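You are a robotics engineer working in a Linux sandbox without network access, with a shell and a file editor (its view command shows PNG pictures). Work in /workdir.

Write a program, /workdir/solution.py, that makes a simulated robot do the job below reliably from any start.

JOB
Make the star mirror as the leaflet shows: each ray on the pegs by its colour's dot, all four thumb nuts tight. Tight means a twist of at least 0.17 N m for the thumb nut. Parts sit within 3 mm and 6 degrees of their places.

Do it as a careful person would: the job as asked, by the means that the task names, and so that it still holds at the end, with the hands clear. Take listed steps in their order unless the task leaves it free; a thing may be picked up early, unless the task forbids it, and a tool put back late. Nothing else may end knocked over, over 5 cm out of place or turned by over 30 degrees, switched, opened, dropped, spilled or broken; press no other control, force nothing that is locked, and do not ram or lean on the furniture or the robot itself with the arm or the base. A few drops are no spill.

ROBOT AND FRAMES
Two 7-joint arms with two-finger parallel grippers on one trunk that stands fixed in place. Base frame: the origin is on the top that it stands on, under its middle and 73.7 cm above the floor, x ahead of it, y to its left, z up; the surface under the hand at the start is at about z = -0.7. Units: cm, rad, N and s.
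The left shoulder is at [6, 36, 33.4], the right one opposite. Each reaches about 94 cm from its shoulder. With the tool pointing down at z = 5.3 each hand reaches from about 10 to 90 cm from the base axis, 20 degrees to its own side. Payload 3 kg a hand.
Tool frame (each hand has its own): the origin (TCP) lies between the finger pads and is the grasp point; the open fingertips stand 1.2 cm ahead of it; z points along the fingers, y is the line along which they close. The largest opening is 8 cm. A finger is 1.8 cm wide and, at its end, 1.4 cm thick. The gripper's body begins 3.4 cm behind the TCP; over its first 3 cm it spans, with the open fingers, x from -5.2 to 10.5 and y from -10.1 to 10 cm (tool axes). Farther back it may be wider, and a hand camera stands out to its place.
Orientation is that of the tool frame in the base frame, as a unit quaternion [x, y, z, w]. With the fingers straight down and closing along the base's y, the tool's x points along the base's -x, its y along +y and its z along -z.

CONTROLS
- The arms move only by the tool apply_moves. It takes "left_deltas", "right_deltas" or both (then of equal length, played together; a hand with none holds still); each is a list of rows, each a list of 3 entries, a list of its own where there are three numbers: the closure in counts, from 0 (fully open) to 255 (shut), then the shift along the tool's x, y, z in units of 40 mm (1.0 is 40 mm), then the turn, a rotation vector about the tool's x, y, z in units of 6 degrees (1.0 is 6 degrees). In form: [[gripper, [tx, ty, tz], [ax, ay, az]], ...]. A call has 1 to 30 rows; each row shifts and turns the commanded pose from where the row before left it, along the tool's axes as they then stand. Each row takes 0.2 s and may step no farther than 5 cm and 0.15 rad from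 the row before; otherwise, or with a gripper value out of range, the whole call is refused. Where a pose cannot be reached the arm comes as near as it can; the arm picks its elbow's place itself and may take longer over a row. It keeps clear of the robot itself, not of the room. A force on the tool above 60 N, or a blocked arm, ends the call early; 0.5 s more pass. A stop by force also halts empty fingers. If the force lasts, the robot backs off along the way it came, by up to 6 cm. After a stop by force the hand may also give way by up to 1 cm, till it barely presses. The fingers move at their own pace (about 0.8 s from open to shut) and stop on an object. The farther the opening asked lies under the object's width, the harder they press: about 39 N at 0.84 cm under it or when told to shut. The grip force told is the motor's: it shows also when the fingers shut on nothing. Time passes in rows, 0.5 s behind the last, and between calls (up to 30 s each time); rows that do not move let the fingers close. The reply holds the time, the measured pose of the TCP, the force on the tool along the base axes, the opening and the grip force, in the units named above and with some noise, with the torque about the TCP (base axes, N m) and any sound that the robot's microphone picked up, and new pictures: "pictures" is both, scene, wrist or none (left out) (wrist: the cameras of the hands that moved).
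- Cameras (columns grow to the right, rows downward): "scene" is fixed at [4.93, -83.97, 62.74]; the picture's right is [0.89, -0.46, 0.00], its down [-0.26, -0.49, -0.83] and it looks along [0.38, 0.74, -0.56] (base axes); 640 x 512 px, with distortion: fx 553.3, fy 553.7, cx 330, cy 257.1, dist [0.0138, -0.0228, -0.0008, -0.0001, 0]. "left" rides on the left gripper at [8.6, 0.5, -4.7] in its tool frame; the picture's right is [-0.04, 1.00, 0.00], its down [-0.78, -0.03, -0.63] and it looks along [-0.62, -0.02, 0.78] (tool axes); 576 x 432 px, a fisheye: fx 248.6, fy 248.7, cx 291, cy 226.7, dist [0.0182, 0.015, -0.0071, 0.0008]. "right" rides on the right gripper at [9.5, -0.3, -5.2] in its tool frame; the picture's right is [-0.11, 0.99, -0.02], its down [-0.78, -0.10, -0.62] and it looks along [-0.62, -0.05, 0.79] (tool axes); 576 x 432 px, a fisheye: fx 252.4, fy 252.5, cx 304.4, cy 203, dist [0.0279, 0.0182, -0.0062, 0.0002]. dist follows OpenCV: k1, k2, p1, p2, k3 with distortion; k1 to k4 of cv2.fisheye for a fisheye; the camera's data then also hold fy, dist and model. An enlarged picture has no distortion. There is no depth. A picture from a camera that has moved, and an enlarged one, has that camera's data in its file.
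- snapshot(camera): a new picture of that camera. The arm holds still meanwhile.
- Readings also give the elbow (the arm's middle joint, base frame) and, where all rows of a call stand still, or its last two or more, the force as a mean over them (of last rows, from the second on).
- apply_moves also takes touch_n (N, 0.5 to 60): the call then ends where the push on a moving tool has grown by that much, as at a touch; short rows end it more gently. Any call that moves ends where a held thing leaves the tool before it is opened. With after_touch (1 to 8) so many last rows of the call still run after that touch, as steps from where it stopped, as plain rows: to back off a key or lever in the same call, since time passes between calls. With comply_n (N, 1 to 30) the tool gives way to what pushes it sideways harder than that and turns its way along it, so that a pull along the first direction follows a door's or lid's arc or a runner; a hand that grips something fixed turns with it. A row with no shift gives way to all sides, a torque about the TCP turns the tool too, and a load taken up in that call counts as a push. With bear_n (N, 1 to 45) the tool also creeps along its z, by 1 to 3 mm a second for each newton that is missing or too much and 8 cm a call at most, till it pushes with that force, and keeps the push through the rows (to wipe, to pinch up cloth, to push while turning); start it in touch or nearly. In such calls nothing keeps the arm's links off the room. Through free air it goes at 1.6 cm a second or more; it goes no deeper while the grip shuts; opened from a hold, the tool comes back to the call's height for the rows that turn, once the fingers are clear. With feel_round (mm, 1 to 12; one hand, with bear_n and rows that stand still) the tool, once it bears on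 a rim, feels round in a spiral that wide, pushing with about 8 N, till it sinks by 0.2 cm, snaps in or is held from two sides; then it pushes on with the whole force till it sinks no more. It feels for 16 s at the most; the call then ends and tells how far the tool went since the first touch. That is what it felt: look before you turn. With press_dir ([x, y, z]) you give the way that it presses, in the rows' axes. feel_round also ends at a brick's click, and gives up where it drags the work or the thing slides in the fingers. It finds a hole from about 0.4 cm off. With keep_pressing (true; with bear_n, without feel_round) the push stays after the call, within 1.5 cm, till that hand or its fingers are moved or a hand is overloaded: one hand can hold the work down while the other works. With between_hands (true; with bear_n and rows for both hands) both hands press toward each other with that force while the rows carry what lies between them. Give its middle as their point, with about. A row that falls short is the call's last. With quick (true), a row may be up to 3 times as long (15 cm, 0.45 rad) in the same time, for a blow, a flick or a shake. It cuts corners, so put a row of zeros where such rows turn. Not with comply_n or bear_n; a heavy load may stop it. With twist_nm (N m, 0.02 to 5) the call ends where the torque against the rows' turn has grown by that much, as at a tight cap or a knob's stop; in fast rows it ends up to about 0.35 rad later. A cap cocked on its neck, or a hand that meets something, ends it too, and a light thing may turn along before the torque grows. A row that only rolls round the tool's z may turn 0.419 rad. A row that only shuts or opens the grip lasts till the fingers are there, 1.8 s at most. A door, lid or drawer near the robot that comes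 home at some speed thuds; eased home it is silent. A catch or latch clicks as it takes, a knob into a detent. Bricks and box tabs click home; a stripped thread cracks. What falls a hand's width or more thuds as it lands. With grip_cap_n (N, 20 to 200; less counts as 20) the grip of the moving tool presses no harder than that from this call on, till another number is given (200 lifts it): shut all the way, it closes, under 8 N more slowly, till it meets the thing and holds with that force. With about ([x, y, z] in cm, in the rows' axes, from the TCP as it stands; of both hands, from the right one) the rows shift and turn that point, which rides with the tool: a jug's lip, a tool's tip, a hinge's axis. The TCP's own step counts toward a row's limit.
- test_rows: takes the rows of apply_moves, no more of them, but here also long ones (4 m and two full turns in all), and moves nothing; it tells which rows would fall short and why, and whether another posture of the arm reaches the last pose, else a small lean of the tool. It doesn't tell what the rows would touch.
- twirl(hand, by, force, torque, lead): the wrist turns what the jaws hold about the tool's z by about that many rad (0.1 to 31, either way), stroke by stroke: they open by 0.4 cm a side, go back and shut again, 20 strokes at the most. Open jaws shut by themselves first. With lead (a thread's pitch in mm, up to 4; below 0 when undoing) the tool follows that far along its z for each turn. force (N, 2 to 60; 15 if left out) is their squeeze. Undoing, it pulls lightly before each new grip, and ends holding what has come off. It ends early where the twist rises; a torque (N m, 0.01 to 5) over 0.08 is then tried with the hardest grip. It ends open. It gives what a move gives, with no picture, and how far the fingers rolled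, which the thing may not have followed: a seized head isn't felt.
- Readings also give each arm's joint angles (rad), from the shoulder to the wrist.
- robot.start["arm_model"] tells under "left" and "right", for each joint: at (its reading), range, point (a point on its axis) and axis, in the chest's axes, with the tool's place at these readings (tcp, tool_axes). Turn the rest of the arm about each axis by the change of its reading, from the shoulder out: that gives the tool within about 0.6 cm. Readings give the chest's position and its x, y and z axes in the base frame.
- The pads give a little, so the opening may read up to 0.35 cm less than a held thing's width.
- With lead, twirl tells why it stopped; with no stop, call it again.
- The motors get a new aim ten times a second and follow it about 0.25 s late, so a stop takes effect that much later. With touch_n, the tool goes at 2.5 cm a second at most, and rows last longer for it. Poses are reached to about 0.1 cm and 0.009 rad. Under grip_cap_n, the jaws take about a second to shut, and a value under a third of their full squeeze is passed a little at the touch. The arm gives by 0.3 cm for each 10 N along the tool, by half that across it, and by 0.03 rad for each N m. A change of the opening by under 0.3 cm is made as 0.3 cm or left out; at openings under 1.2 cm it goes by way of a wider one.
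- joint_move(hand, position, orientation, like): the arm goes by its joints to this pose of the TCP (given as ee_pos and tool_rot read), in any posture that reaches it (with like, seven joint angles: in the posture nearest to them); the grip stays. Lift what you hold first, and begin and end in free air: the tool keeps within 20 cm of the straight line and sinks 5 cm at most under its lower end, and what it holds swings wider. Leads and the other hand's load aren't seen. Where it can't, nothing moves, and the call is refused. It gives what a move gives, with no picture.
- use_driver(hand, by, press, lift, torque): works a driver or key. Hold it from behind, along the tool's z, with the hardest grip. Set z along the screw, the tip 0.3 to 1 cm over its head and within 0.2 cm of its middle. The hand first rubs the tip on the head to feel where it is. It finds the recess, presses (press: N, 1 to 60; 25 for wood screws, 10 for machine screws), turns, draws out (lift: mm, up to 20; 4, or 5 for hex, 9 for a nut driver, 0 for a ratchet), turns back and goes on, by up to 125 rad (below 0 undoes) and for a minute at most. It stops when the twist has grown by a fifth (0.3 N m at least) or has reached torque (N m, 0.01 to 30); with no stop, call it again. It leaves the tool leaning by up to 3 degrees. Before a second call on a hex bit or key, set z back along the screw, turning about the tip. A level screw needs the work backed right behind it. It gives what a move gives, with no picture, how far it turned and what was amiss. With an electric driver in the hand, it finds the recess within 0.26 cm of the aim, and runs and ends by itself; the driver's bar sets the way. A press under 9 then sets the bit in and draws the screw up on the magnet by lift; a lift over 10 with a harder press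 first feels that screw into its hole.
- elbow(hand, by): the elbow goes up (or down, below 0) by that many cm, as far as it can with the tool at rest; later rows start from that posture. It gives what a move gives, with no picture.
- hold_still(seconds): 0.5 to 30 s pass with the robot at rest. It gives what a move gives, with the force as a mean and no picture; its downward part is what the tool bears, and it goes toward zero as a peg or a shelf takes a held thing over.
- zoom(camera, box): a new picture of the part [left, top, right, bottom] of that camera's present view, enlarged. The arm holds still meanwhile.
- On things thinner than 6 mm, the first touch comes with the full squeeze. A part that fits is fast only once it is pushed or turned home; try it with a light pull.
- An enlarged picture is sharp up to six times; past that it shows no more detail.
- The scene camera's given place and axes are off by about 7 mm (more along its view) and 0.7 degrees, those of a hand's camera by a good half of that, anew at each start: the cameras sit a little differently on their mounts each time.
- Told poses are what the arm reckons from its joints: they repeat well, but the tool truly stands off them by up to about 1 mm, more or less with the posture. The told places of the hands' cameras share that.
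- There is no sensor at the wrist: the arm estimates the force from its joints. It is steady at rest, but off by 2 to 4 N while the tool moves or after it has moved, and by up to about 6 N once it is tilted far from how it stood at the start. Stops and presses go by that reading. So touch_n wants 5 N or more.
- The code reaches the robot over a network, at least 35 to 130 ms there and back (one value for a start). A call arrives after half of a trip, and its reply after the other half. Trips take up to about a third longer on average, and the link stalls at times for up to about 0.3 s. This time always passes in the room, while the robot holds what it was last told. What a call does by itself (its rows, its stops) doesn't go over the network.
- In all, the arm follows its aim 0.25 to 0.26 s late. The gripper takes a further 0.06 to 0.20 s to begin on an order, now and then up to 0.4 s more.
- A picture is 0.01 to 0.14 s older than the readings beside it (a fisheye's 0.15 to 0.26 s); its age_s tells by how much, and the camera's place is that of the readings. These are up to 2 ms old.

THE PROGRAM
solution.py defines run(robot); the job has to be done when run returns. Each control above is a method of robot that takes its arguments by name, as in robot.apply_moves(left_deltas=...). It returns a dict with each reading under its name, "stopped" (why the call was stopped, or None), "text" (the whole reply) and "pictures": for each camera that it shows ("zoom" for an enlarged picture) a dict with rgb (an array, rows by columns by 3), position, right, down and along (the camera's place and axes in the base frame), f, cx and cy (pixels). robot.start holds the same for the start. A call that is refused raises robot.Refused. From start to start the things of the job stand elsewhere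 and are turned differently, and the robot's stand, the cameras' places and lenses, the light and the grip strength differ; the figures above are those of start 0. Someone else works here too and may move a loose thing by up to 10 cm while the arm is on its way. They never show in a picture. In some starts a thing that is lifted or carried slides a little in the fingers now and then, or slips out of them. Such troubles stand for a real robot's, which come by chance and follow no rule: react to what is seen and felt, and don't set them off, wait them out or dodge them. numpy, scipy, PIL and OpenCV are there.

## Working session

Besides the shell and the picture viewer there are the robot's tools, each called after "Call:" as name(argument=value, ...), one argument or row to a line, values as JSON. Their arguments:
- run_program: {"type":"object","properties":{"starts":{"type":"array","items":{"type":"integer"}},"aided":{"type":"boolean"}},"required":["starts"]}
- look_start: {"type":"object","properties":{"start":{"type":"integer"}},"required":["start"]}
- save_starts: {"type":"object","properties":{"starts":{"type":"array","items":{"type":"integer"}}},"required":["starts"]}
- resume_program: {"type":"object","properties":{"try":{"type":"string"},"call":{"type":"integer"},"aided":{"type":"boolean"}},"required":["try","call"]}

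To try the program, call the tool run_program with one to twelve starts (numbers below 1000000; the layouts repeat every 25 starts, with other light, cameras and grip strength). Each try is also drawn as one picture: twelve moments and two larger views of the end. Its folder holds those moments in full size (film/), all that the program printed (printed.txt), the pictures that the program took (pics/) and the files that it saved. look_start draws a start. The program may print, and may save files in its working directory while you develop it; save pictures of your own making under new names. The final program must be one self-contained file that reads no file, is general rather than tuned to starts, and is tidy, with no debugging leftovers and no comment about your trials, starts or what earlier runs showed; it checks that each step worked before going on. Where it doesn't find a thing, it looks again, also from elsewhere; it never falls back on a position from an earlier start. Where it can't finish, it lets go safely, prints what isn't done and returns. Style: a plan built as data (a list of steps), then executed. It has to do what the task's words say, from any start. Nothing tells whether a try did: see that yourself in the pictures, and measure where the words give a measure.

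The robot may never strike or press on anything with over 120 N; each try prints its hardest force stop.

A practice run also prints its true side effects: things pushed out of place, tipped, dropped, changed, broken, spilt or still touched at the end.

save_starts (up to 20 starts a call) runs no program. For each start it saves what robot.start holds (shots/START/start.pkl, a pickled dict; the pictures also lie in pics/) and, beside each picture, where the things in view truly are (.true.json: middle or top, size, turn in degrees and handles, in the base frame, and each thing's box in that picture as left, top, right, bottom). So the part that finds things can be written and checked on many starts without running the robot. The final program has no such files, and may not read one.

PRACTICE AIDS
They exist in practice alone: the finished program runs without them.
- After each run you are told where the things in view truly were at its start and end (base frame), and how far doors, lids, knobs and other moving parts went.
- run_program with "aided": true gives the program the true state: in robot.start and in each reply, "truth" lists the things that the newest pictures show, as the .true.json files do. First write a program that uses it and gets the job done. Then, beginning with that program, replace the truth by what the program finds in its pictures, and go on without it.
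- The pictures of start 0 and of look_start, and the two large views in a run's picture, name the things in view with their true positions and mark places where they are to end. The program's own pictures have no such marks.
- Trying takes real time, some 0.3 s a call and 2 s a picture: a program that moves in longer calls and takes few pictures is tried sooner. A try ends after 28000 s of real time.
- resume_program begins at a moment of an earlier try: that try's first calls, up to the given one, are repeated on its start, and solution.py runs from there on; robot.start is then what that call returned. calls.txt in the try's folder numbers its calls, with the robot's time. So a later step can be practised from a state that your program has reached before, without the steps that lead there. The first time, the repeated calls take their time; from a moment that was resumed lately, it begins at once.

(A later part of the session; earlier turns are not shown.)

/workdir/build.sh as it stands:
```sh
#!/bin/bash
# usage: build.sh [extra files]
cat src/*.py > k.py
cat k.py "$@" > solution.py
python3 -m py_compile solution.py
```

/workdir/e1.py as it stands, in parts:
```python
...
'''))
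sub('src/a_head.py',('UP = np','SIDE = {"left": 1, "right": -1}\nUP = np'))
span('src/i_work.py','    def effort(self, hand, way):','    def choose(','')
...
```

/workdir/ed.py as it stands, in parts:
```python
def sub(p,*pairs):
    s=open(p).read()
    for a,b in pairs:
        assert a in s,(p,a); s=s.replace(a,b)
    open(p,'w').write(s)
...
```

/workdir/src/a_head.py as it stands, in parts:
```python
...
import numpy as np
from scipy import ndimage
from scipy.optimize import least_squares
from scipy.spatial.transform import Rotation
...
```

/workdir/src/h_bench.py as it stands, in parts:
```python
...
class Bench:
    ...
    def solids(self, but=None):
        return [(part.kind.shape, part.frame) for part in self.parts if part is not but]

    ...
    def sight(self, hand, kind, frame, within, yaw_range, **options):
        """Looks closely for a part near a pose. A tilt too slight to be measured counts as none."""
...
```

```bash
cd /workdir && sed -n 1290,1660p solution.py; cat dev.py x2.py x6.py tr.sh
```

```text
        for shift, crosswise, tile in itertools.product(LOOKOUT_SHIFTS, (False, True), tiles):
            if not self.lacking(kinds):
                return
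            hand = HANDS[int((tile[1] < 0) != crosswise)]
            self.body.park(shift)
            self.body.open_to(hand, 8)
            view = self.look(hand, tile, 19)
            for kind in self.lacking(kinds):
                for score, frame in spot(kind, view, flat(tile, yaw_of(self.board)), 20, allowed):
                    if score > 0.26 and self.lacking([kind]) and not self.knows(kind, frame, view):
                        sighting = self.sight(hand, kind, frame, 1.2, 0.2 * kind.folds, tilts=(0.3, 0.6))
                        if sighting.score > FOUND and not self.knows(kind, sighting.frame, view):
                            self.parts.append(Part(kind, sighting.frame))


# ---------------------------------------------------------------- handling parts

SPARE = 0.4                             # the gap between each open finger and the part
HOVER = 6.0                             # the height from which a hand comes down
LEANS = np.array([0, 10, -10, 20, -20, -25, 30, 40, 46, 51, 56]) * DEG
SEATED = np.array([0.25, 0.45, 0.25])   # the largest offsets of a part that lies on its seat
GROPES = polar(np.repeat([0, 0.08, 0.15], (2, 5, 5)), np.arange(12) * 144 * DEG)    # where a part is tried, in turn
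PITCH = 0.08                            # of the studs' thread
TIGHT, AMPLE = 0.17, 0.5                # N m: the twist asked for, and one that is surely over it


def turns(folds):
    count = min(folds, 36)
    return [flat((0, 0, 0), 2 * np.pi * k / count) for k in range(count)]


def backed(tool, by):
    return tool @ pose((0, 0, -by))


def way_down(tool):
    """The pose from which a hand comes down to a tool pose, and that pose."""
    return [shifted(tool, HOVER * np.r_[-tool[:2, 2] / 2, 1]), tool]


@dataclass
class Move:
    """How a part gets from where it lies to its seat."""
    part: Part
    hand: str
    grip: Grip
    hold: np.ndarray        # the tool's pose in the part's frame
    turn: np.ndarray        # by how much the part is turned against the seat, as its symmetry allows
    source: np.ndarray      # the tool's pose where it takes the part


class Fitter:
    """Carries out the steps of the plan."""

    def __init__(self, body, bench):
        self.body, self.bench = body, bench
        self.pins = pins_shape().scaled(bench.scale)
        self.carrying = None
        self.failed = []        # the moves that failed since the last part was seated

    def crowding(self, part, hand, tool, width):
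        """A cost for open fingers that are not level, or come near other things or a grip that failed."""
        cost = 15 * abs(tool[2, 1])
        for move in self.failed:
            off = gap(move.source, tool)
            near = 1 - norm(off[:2]) / 1.5
            cost += 4 * max(0, near - 1.2 * norm(np.cross(move.source[:3, 1], tool[:3, 1])))
            cost += 3 * max(0, near - norm(off[3:]) / 0.5) * (move.hand == hand)
        for margin, price in ((0.1, 8), (0.5, 1)):
            x, y = np.meshgrid(np.linspace(-1, 1, 7) * (FINGER_WIDTH / 2 + margin),
                               width / 2 + np.linspace(0, 1, 7) * (SPARE + FINGER_DEPTH + margin))
            tips = apply(tool, [np.stack([x, side * y, TIP + 0 * x], -1) for side in (-1, 1)])
            for shape, frame in self.bench.solids(but=part) + [(self.pins, self.bench.board)]:
                points = apply(inverse(frame), tips)
                cost += price * (shape.over[shape.cells(points)] > points[..., 2]).any()
        return cost

    def choose(self, part, seat):
        """The best hand and grip for taking a part to a seat, or None."""
        scale, target, best = self.bench.scale, self.bench.on_board(seat.frame), (np.inf, None)
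        hands = sorted(HANDS, key=lambda hand: norm(part.centre - self.body.arms[hand].shoulder))
        for lean, hand, grip in itertools.product(LEANS, hands, part.kind.grips):
            cost = grip.cost + (9 + 2.5 * part.kind.shape.radius) * abs(lean) + 1.5 * hands.index(hand)
            hold, picks = grip.tool(scale, lean), []
            if cost >= best[0] or elevation(inverse(hold), self.bench.cameras[hand].mount) < 0.19:
                continue
            for turn in turns(part.kind.folds):
                tool = part.frame @ turn @ hold
                picks.append((self.crowding(part, hand, tool, grip.width * scale)
                              + self.body.effort(hand, way_down(tool)), turn, tool))
            pick_cost, pick, source = min(picks, key=lambda p: p[0])
            if cost + pick_cost >= best[0]:
                continue
            puts = []
            for turn, tilt in itertools.product(turns(seat.folds), {0, -lean * part.kind.tipping}):
                turn = turn @ pose(abs(tilt) * part.kind.shape.radius * UP, spin(1, tilt))
                puts.append((10 * abs(tilt) + self.body.effort(hand, way_down(target @ turn @ hold)), turn))
            put_cost, put = min(puts, key=lambda p: p[0])
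            if cost + pick_cost + put_cost < best[0]:
                best = cost + pick_cost + put_cost, Move(part, hand, grip, pick @ hold, put @ inverse(pick), source)
        return best[1]

    def pick(self, move):
        body, bench, part, hand = self.body, self.bench, move.part, move.hand
        width = move.grip.width * bench.scale
        body.open_to(hand, width + 2 * SPARE)
        body.travel(hand, way_down(move.source))
        bench.revisit(hand, part, 1.2, 0.15)
        low = part.kind.shape.high[2] - move.grip.place[2] + 1.0
        for _ in range(3):
            body.settle(hand, backed(part.frame @ move.hold, low))
            if bench.revisit(hand, part, 0.6, 0) < 0.15:
                break
        tool = move.source = part.frame @ move.hold
        body.slide(hand, backed(body.settle(hand, backed(tool, low)), -low), 0.2, TOUCH)
        if -gap(tool, body.tool(hand))[2] > (move.grip.highest - move.grip.place[2]) * bench.scale:
            raise Trouble(f"a finger met something beside the {part.kind.name}")
        body.open_to(hand, 0, grip_cap_n=200)
        if abs(body.width(hand) - width + 0.1) > 0.3:
            raise Trouble(f"the fingers did not close on the {part.kind.name}")
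        self.carry(move)
        body.slide(hand, way_down(body.aim[hand])[0], 1.1)

    def carry(self, move):
        self.carrying = move
        self.body.load[move.hand] = apply(inverse(move.hold), move.part.kind.shape.points[::10])

    def check_hold(self, move):
        """Measures how the part sits in the fingers now."""
        body, hand, kind = self.body, move.hand, move.part.kind
        if body.width(hand) < 0.2:
            raise Trouble(f"the {kind.name} slipped out of the fingers")
        sighting = self.bench.sight(hand, kind, body.tool(hand) @ inverse(move.hold), 0.8, 0.2, tilts=(0.3, 0.6))
        if sighting.score < FOUND:
            raise Trouble(f"the {kind.name} does not sit in the fingers as it should")
        move.hold = inverse(sighting.frame) @ body.tool(hand)
        self.carry(move)

    def insert(self, move, seat):
        """Lowers a held part until the pegs or studs are through its holes."""
        body, bench, hand = self.body, self.bench, move.hand

        def goal():
            return bench.on_board(seat.frame) @ move.turn @ move.hold

        self.check_hold(move)
        body.travel(hand, way_down(goal()))
        caught = move.part.kind.caught * bench.scale
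        for aside in GROPES:
            move.part.frame = body.tool(hand) @ inverse(move.hold)
            bench.refresh_board(hand)
            body.slide(hand, shifted(goal(), aside + (caught + 1.8) * UP))
            self.check_hold(move)
            aim = body.settle(hand, shifted(goal(), aside + (caught + 1.8) * UP))
            room = body.fingertips(hand)[:, 2].min() - bench.board[2, 3] - seat.floor * bench.scale
            body.slide(hand, shifted(aim, -min(caught + 1.85, room) * UP), 0.15, TOUCH)
            if body.tool(hand)[2, 3] - goal()[2, 3] < caught:
                return
            body.slide(hand, shifted(goal(), HOVER * UP), 1.0)
        raise Trouble(f"the {move.part.kind.name} does not go onto its seat")

    def release(self, hand):
        """Opens the fingers a little, if they are shut, and lifts them clear of the work."""
        body = self.body
        if body.closure[hand] == 255:
            body.open_to(hand, body.width(hand) + 0.6)
        body.load[hand] = np.zeros((0, 3))
        with suppress(Trouble):
            body.rise(hand, self.bench.board[2, 3] + HOVER + 0.5)

    def confirm(self, hand, part, seat):
        """Looks at a part on the backboard and notes whether it lies on the seat.

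        A second look, which is from farther off, tells the height less well.
        """
        self.bench.revisit(hand, part, 1.0, 0.1 * part.kind.folds)
        limits = SEATED + (seat.proud + 0.12 * (part.seat is seat)) * UP
        part.seat = seat if (self.bench.offsets(part, seat) < limits).all() else None
        return part.seat is seat

    def filled(self, seat):
        """Whether a part lies on the seat; looks if one is known to be near it."""
        bench = self.bench
        bench.survey([bench.kit[seat.kind]])
        return any(self.confirm(bench.overlook(), part, seat) for part in list(bench.parts)
                   if part.kind.name == seat.kind and bench.offsets(part, seat)[0] < 1)

    def check(self, seat):
        if not self.filled(seat):
            raise Trouble(f"the {seat.kind} is not on its seat")

    def fit(self, seat):
        """Puts a part on the seat, unless one lies there. The part found last is taken first."""
        bench = self.bench
        if self.filled(seat):
            return
        self.body.park()
        loose = [part for part in reversed(bench.parts) if not part.seat]
        self.body.clutter = [(part.centre, part.kind.shape.radius, part.top + 0.3) for part in loose]
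        loose = [part for part in loose if part.kind.name == seat.kind]
        move = next(filter(None, (self.choose(part, seat) for part in loose)), None)
        if not move:
            bench.parts = [part for part in bench.parts if part not in loose]
            raise Trouble(f"no {seat.kind} is seen within reach")
        self.failed.append(move)
        self.pick(move)
        self.insert(move, seat)
        self.carrying = None
        move.part.frame = shifted(bench.on_board(seat.frame) @ move.turn, seat.proud * UP)
        self.release(move.hand)
        bench.refresh_board(move.hand)
        if not self.confirm(move.hand, move.part, seat):
            raise Trouble(f"the {seat.kind} did not settle on its seat")
        self.failed.clear()

    def straddle(self, nut, seat):
        """Sets the open fingers of the better placed hand around a nut on its stud."""
        body, bench = self.body, self.bench

        def way(yaw):
            tool = pointing_down((*nut.centre[:2], bench.board[2, 3] + seat.floor * bench.scale + TIP), yaw)
            return way_down(tool) + [tool @ flat((0, 0, 0), roll) for roll in np.linspace(-0.5, np.pi + 0.5, 6)]

        body.park()
        hand, yaw = min(itertools.product(HANDS, np.arange(12) * np.pi / 6),
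                        key=lambda option: body.effort(option[0], way(option[1])))
        body.open_to(hand, 2 * (nut.kind.shape.radius + SPARE))
        body.travel(hand, way(yaw))
        bench.refresh_board(hand)
        body.slide(hand, backed(way(yaw)[1], 2))
        bench.revisit(hand, nut, 0.6, np.pi)
        body.slide(hand, backed(body.settle(hand, backed(way(yaw)[1], 2)), -2), 0.2, 2 * TOUCH)
        if norm(gap(way(yaw)[1], body.tool(hand))[:3]) > 0.25:
            raise Trouble("a finger met something beside the nut")
        return hand

    def wrench(self, hand):
        """Turns a nut by up to half a turn with the full grip, and tells whether it came tight.

        One reading of the twist is too noisy to go by. So it takes an ample mean of three,
        or one over the mark while the nut's corners pry the slipping fingers apart.
        """
        body, opening = self.body, self.body.width(hand)
        body.open_to(hand, 0, grip_cap_n=200)
        widths, twists, tight = [body.width(hand)], [0.0, 0.0], False
        while len(widths) <= 18 and not tight:
            body.roll(hand, 10 * DEG)
            widths.append(body.width(hand))
            twists.append(body.twist(hand))
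            pried = widths[-1] - min(widths) > 0.08
            tight = np.mean(twists[-3:]) > AMPLE or (pried and max(twists[-3:]) > TIGHT)
        body.open_to(hand, opening)
        body.roll(hand, -10 * DEG * (len(widths) - 1))
        return tight

    def tighten(self, seat):
        """Runs a nut down its stud with a light grip, then turns it tight."""
        body, bench = self.body, self.bench
        if not any(part.seat is seat for part in bench.parts):
            self.fit(seat)
        nut = next(part for part in bench.parts if part.seat is seat)
        hand = self.straddle(nut, seat)
        opening = body.width(hand)
        for _ in range(int(2 * (nut.frame - bench.on_board(seat.frame))[2, 3] / PITCH)):
            body.open_to(hand, 0, grip_cap_n=20)
            body.roll(hand, np.pi)
            body.open_to(hand, opening)
            body.roll(hand, -np.pi)
        tight = any(self.wrench(hand) for _ in range(4))
        self.release(hand)
        bench.refresh_board(hand)
        bench.revisit(hand, nut, 0.8, np.pi)
        if not tight or (bench.offsets(nut, seat) > SEATED).any():
            raise Trouble("the nut is not down tight on the ring")

    def let_go(self):
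        """Puts back what a hand still holds, and takes both hands clear of the work."""
        body, bench, move = self.body, self.bench, self.carrying
        if move:
            if body.width(move.hand) > 0.2:
                body.rise(move.hand, bench.board[2, 3] + HOVER - 2)
                body.travel(move.hand, way_down(move.source))
                body.slide(move.hand, move.source, 0.3, TOUCH)
            self.carrying = None
            bench.parts.remove(move.part)
        for hand in HANDS:
            self.release(hand)

    def recover(self, seats):
        """Lets go, finds what was lost sight of, and refits any of these seats that a trouble has upset."""
        self.let_go()
        self.bench.take_stock()
        for seat in seats:
            self.fit(seat)


# ---------------------------------------------------------------- the job

@dataclass
class Step:
    action: str             # the name of a method of Fitter
    seat: Seat
    loose: list = ()        # the seats whose parts lie loose and uncovered meanwhile
    attempts: int = 8

    def __str__(self):
        x, y = self.seat.frame[:2, 3]
        where = f" at {np.arctan2(y, x) / DEG % 360:g} degrees from the brown dot" if x or y else ""
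        return f"{self.action} the {self.seat.kind}{where}"


def make_plan(colours):
    """The leaflet's steps: every other ray, the rays between them, strap, mirror, ring and nuts."""
    loose = [Seat(colours[k] + " ray", flat(polar(RAY_SEAT, RAY_ANGLES[k]), RAY_ANGLES[k]))
             for k in (0, 2, 4, 6, 1, 3, 5, 7)]
    loose += [Seat("hanger strap", flat((STRAP_PEG, 0, 0))), Seat("mirror", flat((0, 0, 0), np.pi / 4), 4, 0.0)]
    over_mirror = MIRROR_HEIGHT + 0.12
    ring = Seat("clamp ring", flat((0, 0, PLY)), 4, over_mirror)
    nuts = [Seat("thumb nut", flat(polar(STUD_CIRCLE, STUD_ANGLES[k], PLY + RING_HEIGHT)), 12, over_mirror, 0.6)
            for k in (0, 2, 1, 3)]
    plan = [Step("fit", seat, loose[:k]) for k, seat in enumerate(loose)]
    plan += [Step("check", seat, loose) for seat in loose]
    plan += [Step("fit", ring, loose)]
    plan += [Step(action, seat) for seat in nuts for action in ("fit", "tighten")]
    return plan + [Step("check", seat, attempts=2) for seat in loose + nuts]


def attempt(action, attempts, recover=None):
    """Runs an action until it works, with a recovery before each new try."""
    for left in reversed(range(attempts)):
        try:
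            return action()
        except Trouble as trouble:
            print(f"Trouble: {trouble}")
            if not left:
                raise
        if recover:
            attempt(recover, attempts)


def execute(plan, fitter):
    for k, step in enumerate(plan):
        action = partial(getattr(fitter, step.action), step.seat)
        try:
            attempt(action, step.attempts, partial(fitter.recover, step.loose))
        except Trouble:
            print("Not done:", *plan[k:], sep="\n  ")
            with suppress(Trouble):
                attempt(fitter.let_go, 3)
            return
    print("The star mirror is assembled and its four nuts are tight.")


def run(robot):
    body = Body(robot)
    bench = Bench(body)
    try:
        attempt(bench.measure, 3)
        colours = attempt(bench.dot_colours, 3)
        attempt(bench.take_stock, 3)
    except Trouble:
        print("Not done: the whole assembly, since the kit could not be made out.")
    else:
        execute(make_plan(colours), Fitter(body, bench))
    try:
        attempt(body.park, 3)
    except Trouble:
        print("The hands are lifted off the work, but not parked.")
# ---- development logging
import sys,pickle,time,traceback,functools
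np.set_printoptions(suppress=True,precision=2,linewidth=200)
DEV=dict(n=0,depth=0,body=None)
def short(x):
    if isinstance(x,np.ndarray) and x.shape==(4,4): return '<%.2f %.2f %.2f y%.1f t%.1f>'%(*x[:3,3],yaw_of(x)/DEG,min(tilt_of(x),np.pi-tilt_of(x))/DEG)
    if isinstance(x,Kind): return x.name
    if isinstance(x,Part): return x.kind.name+short(x.frame)
    if isinstance(x,Sighting): return 'S%.2f%s'%(x.score,short(x.frame))
    if isinstance(x,(float,np.floating)): return '%.2f'%x
    if isinstance(x,(list,tuple)): return '['+' '.join(short(y) for y in x[:8])+']'
    if isinstance(x,(str,int,bool,np.bool_,np.ndarray)) or x is None: return str(x)
    if isinstance(x,Move): return '{%s %s %s}'%(x.hand,short(x.part),short(x.hold))
    if isinstance(x,Seat): return str(Step('',x))[5:].replace(' degrees from the brown dot','')
    return ''
def say(*a): print(' '*DEV['depth']+' '.join(x if isinstance(x,str) else short(x) for x in a),flush=True)
def logged(f,enter=True):
    @functools.wraps(f)
    def g(*a,**k):
        head=f.__name__+' '+' '.join(short(x) for x in a)
        if enter: say('%s @%.0f #%d'%(head,DEV['body'].now['clock'] if DEV['body'] else 0,DEV['n']))
        DEV['depth']+=1
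        try: r=f(*a,**k)
        except Exception as e: say('!!',f.__name__,repr(e)); raise
        finally: DEV['depth']-=1
        if not enter: say(head,'->',r)
        elif r is not None: say(' ->',r)
        return r
    return g
_call=Body.call
def call(self,name,**k):
    DEV['body']=self
    try: r=_call(self,name,**k)
    except Refusal as e:
        say('ODD refused',name,str(e)[:300],*([self.joints(k['hand']),np.array(k['like'])] if 'like' in k else [])); raise
    DEV['n']+=1
    if name=='joint_move' and np.abs(self.joints(k['hand'])-k['like']).max()>.15: say('ODD posture',self.joints(k['hand']),np.array(k['like']))
    odd=[l[:200] for l in r['text'].split('\n') if l and not l.startswith(('left_','right_','clock','chest','head pan','left joints','right joints','stopped')) and name not in('zoom','snapshot')]
    if r.get('stopped') or odd: say('  #%d'%DEV['n'],name,str(r.get('stopped'))[:100],'ODD '+' | '.join(odd) if odd else '',*[self.tool(h) for h in HANDS if h+'_deltas' in k or k.get('hand')==h])
    return r
Body.call=call
_locate=locate
def locate(kind,frame,view,*a,**k):
    t=time.time(); r=_locate(kind,frame,view,*a,**k); say('locate #%d'%DEV['n'],kind,frame,'->',r,'d',gap(frame,r.frame)*[1,1,1,57,57,57],'%.1fs'%(time.time()-t))
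    im=view.rgb[...,::-1].astype('u1').copy()
    for p in view.outline(kind.shape,r.frame,k.get('others',()))[1]: cv2.circle(im,tuple(np.rint(p).astype(int)),1,(0,255,0),-1)
    cv2.putText(im,'%d %.2f'%(DEV['n'],r.score),(5,25),0,.9,(0,0,255),2); cv2.imwrite('v%04d.jpg'%DEV['n'],im)
    if r.score<.75:
        v=copy.copy(view); v.tints={}; v.soft=None; v.rgb=v.rgb.astype('u1'); c=v.camera; v.camera=None
        pickle.dump((kind.name,kind.shape.radius,frame,vars(v),c.mount,c.white,a,{x:y for x,y in k.items() if x!='others'},[(s.high,f) for s,f in k.get('others',())]),open('v%04d.pkl'%DEV['n'],'wb'))
    return r
def instrument(cls,names,enter=True):
    for n in names.split():
        if hasattr(cls,n): setattr(cls,n,logged(getattr(cls,n),enter))
instrument(Bench,'find_board calibrate survey dot_colours')
instrument(Fitter,'fit check pick insert press tighten straddle set_down relay recover')
instrument(Fitter,'choose confirm wrench',False)
_of=Bench.offsets
def of(self,part,seat):
    r=_of(self,part,seat)
    if sys._getframe(1).f_code.co_name in('confirm','tighten'): say('offsets',r)
    return r
Bench.offsets=of
_wr=Fitter.wrench
def wr(self,hand):
    DEV['tw']=[]; r=_wr(self,hand); say('twists',' '.join(DEV['tw'])); return r
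Fitter.wrench=wr
_tw=Body.twist
def tw(self,hand):
    r=_tw(self,hand); DEV['tw'].append('%.2f/%.2f'%(r,self.width(hand))); return r
Body.twist=tw
Body.force=lambda s,h:np.array(s.now[h+'_ft_force'])
_ot=Body.open_to
def ot(self,hand,w,**k):
    _ot(self,hand,w,**k)
    if w==0: say('closed',self.width(hand),self.now[hand+'_grip_force'],self.force(hand),self.tool(hand),self.joints(hand)[::2])
Body.open_to=ot
_fit=fit
def fit(*a,**k):
    r=_fit(*a,**k); DEV.setdefault('fs',[]).append(r.score); return r
_rb=Bench.refresh_board
def rb(self,hand):
    b=self.board; DEV['fs']=[]; _rb(self,hand); say('board #%d'%DEV['n'],max(DEV['fs']),gap(b,self.board)[[0,1,2,5]]*[1,1,1,57],'' if b is not self.board else 'FAILED')
Bench.refresh_board=rb
def wrapped(main):
    def run(robot):
        old=sys.stdout; sys.stdout=open('log.txt','w'); t=time.time()
        try: main(robot)
        except Exception: traceback.print_exc(file=sys.stdout); print('CRASH',file=old)
        finally:
            print('END',time.time()-t,DEV['body'].now['clock']); sys.stdout.close(); sys.stdout=old
    return run
run=wrapped(run)
_travel=Body.travel
DROP=dict(seen=set(),P=dict(ray=.3,strap=.5,mirror=.4,ring=.5,nut=.35))
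def travel(self,hand,way,*o):
    f=sys._getframe(1)
    if f.f_code.co_name=='insert':
        seat=f.f_locals['seat']; rng=DROP.setdefault('rng',np.random.default_rng(int(self.robot.start['left_ee_pos'][2]*100)))
        if id(seat) not in DROP['seen']:
            DROP['seen'].add(id(seat)); u,s=rng.random(),rng.choice([0,.3,.5,.7,1])
            if u<DROP['P'][seat.kind.split()[-1]]:
                a=self.tool(hand); g=gap(a,way[0])
                if s:
                    try: _travel(self,hand,[way[0] if s==1 else pose(a[:3,3]+s*(way[0][:3,3]-a[:3,3]),way[0][:3,:3])])
                    except Trouble: pass
                say('ODD DROP',seat,s,self.tool(hand))
                self.open_to(hand,self.width(hand)+.8); self.open_to(hand,0); raise Trouble('the held thing left the tool')
    return _travel(self,hand,way,*o)
Body.travel=travel
#!/bin/bash
for d in "$@"; do echo "== $d $(grep -h 'END\|assembled\|Not done' $d/log.txt | cut -c1-40 | tr '\n' ' ')"; grep -n "^ *Trouble\|ODD\|FAILED\|Traceb" $d/log.txt | grep -v "ODD posture\|ODD refused" | cut -c1-200 | head -${N:-12}; done
```

```bash
cd /workdir && awk 'length>120 {print FILENAME": "FNR": "$0}' src/*.py; python - <<'E'
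import re,ast
s=open('solution.py').read()
t=ast.parse(s)
names=set()
for n in ast.walk(t):
    if isinstance(n,(ast.FunctionDef,ast.ClassDef)): names.add(n.name)
    if isinstance(n,ast.Name) and isinstance(n.ctx,ast.Store): names.add(n.id)
    if isinstance(n,ast.Attribute) and isinstance(n.ctx,ast.Store): names.add(n.attr)
    if isinstance(n,ast.alias): names.add(n.asname or n.name)
    if isinstance(n,ast.arg): names.add(n.arg)
for n in sorted(names):
    if len(re.findall(r'\b'+n+r'\b',s))<2: print('unused',n)
E
ls runs | tail -8; df -h /workdir | tail -1; cat ed.py
```

```text
src/h_bench.py: 190:         sighting = self.sight(hand, part.kind, part.frame, within, yaw_range, tilts=(0.3,), others=self.solids(but=part))
unused __str__
unused ndimage
042_start18
043_start18
044_start18
045_start22
045_start42
045_start43
045_start44
045_start47
/dev/vda        252G  8.0G   74G  10% /
def sub(p,*pairs):
    s=open(p).read()
    for a,b in pairs:
        assert a in s,(p,a); s=s.replace(a,b)
    open(p,'w').write(s)
def span(p,a,b,new):
    s=open(p).read(); i=s.index(a); j=s.index(b,i+1) if b else len(s)
    open(p,'w').write(s[:i]+new+s[j:])
```

```bash
cd /workdir && python - <<'E'
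from ed import *
sub('src/a_head.py',("from scipy import ndimage\n",""))
sub('src/h_bench.py',("""        sighting = self.sight(hand, part.kind, part.frame, within, yaw_range, tilts=(0.3,), others=self.solids(but=part))
""","""        others = self.solids(but=part)
        sighting = self.sight(hand, part.kind, part.frame, within, yaw_range, tilts=(0.3,), others=others)
"""))
E
./build.sh && python -c "import solution" && cp solution.py final_v2.py && tail -5 solution.py
```

```text
        execute(make_plan(colours), Fitter(body, bench))
    try:
        attempt(body.park, 3)
    except Trouble:
        print("The hands are lifted off the work, but not parked.")
```

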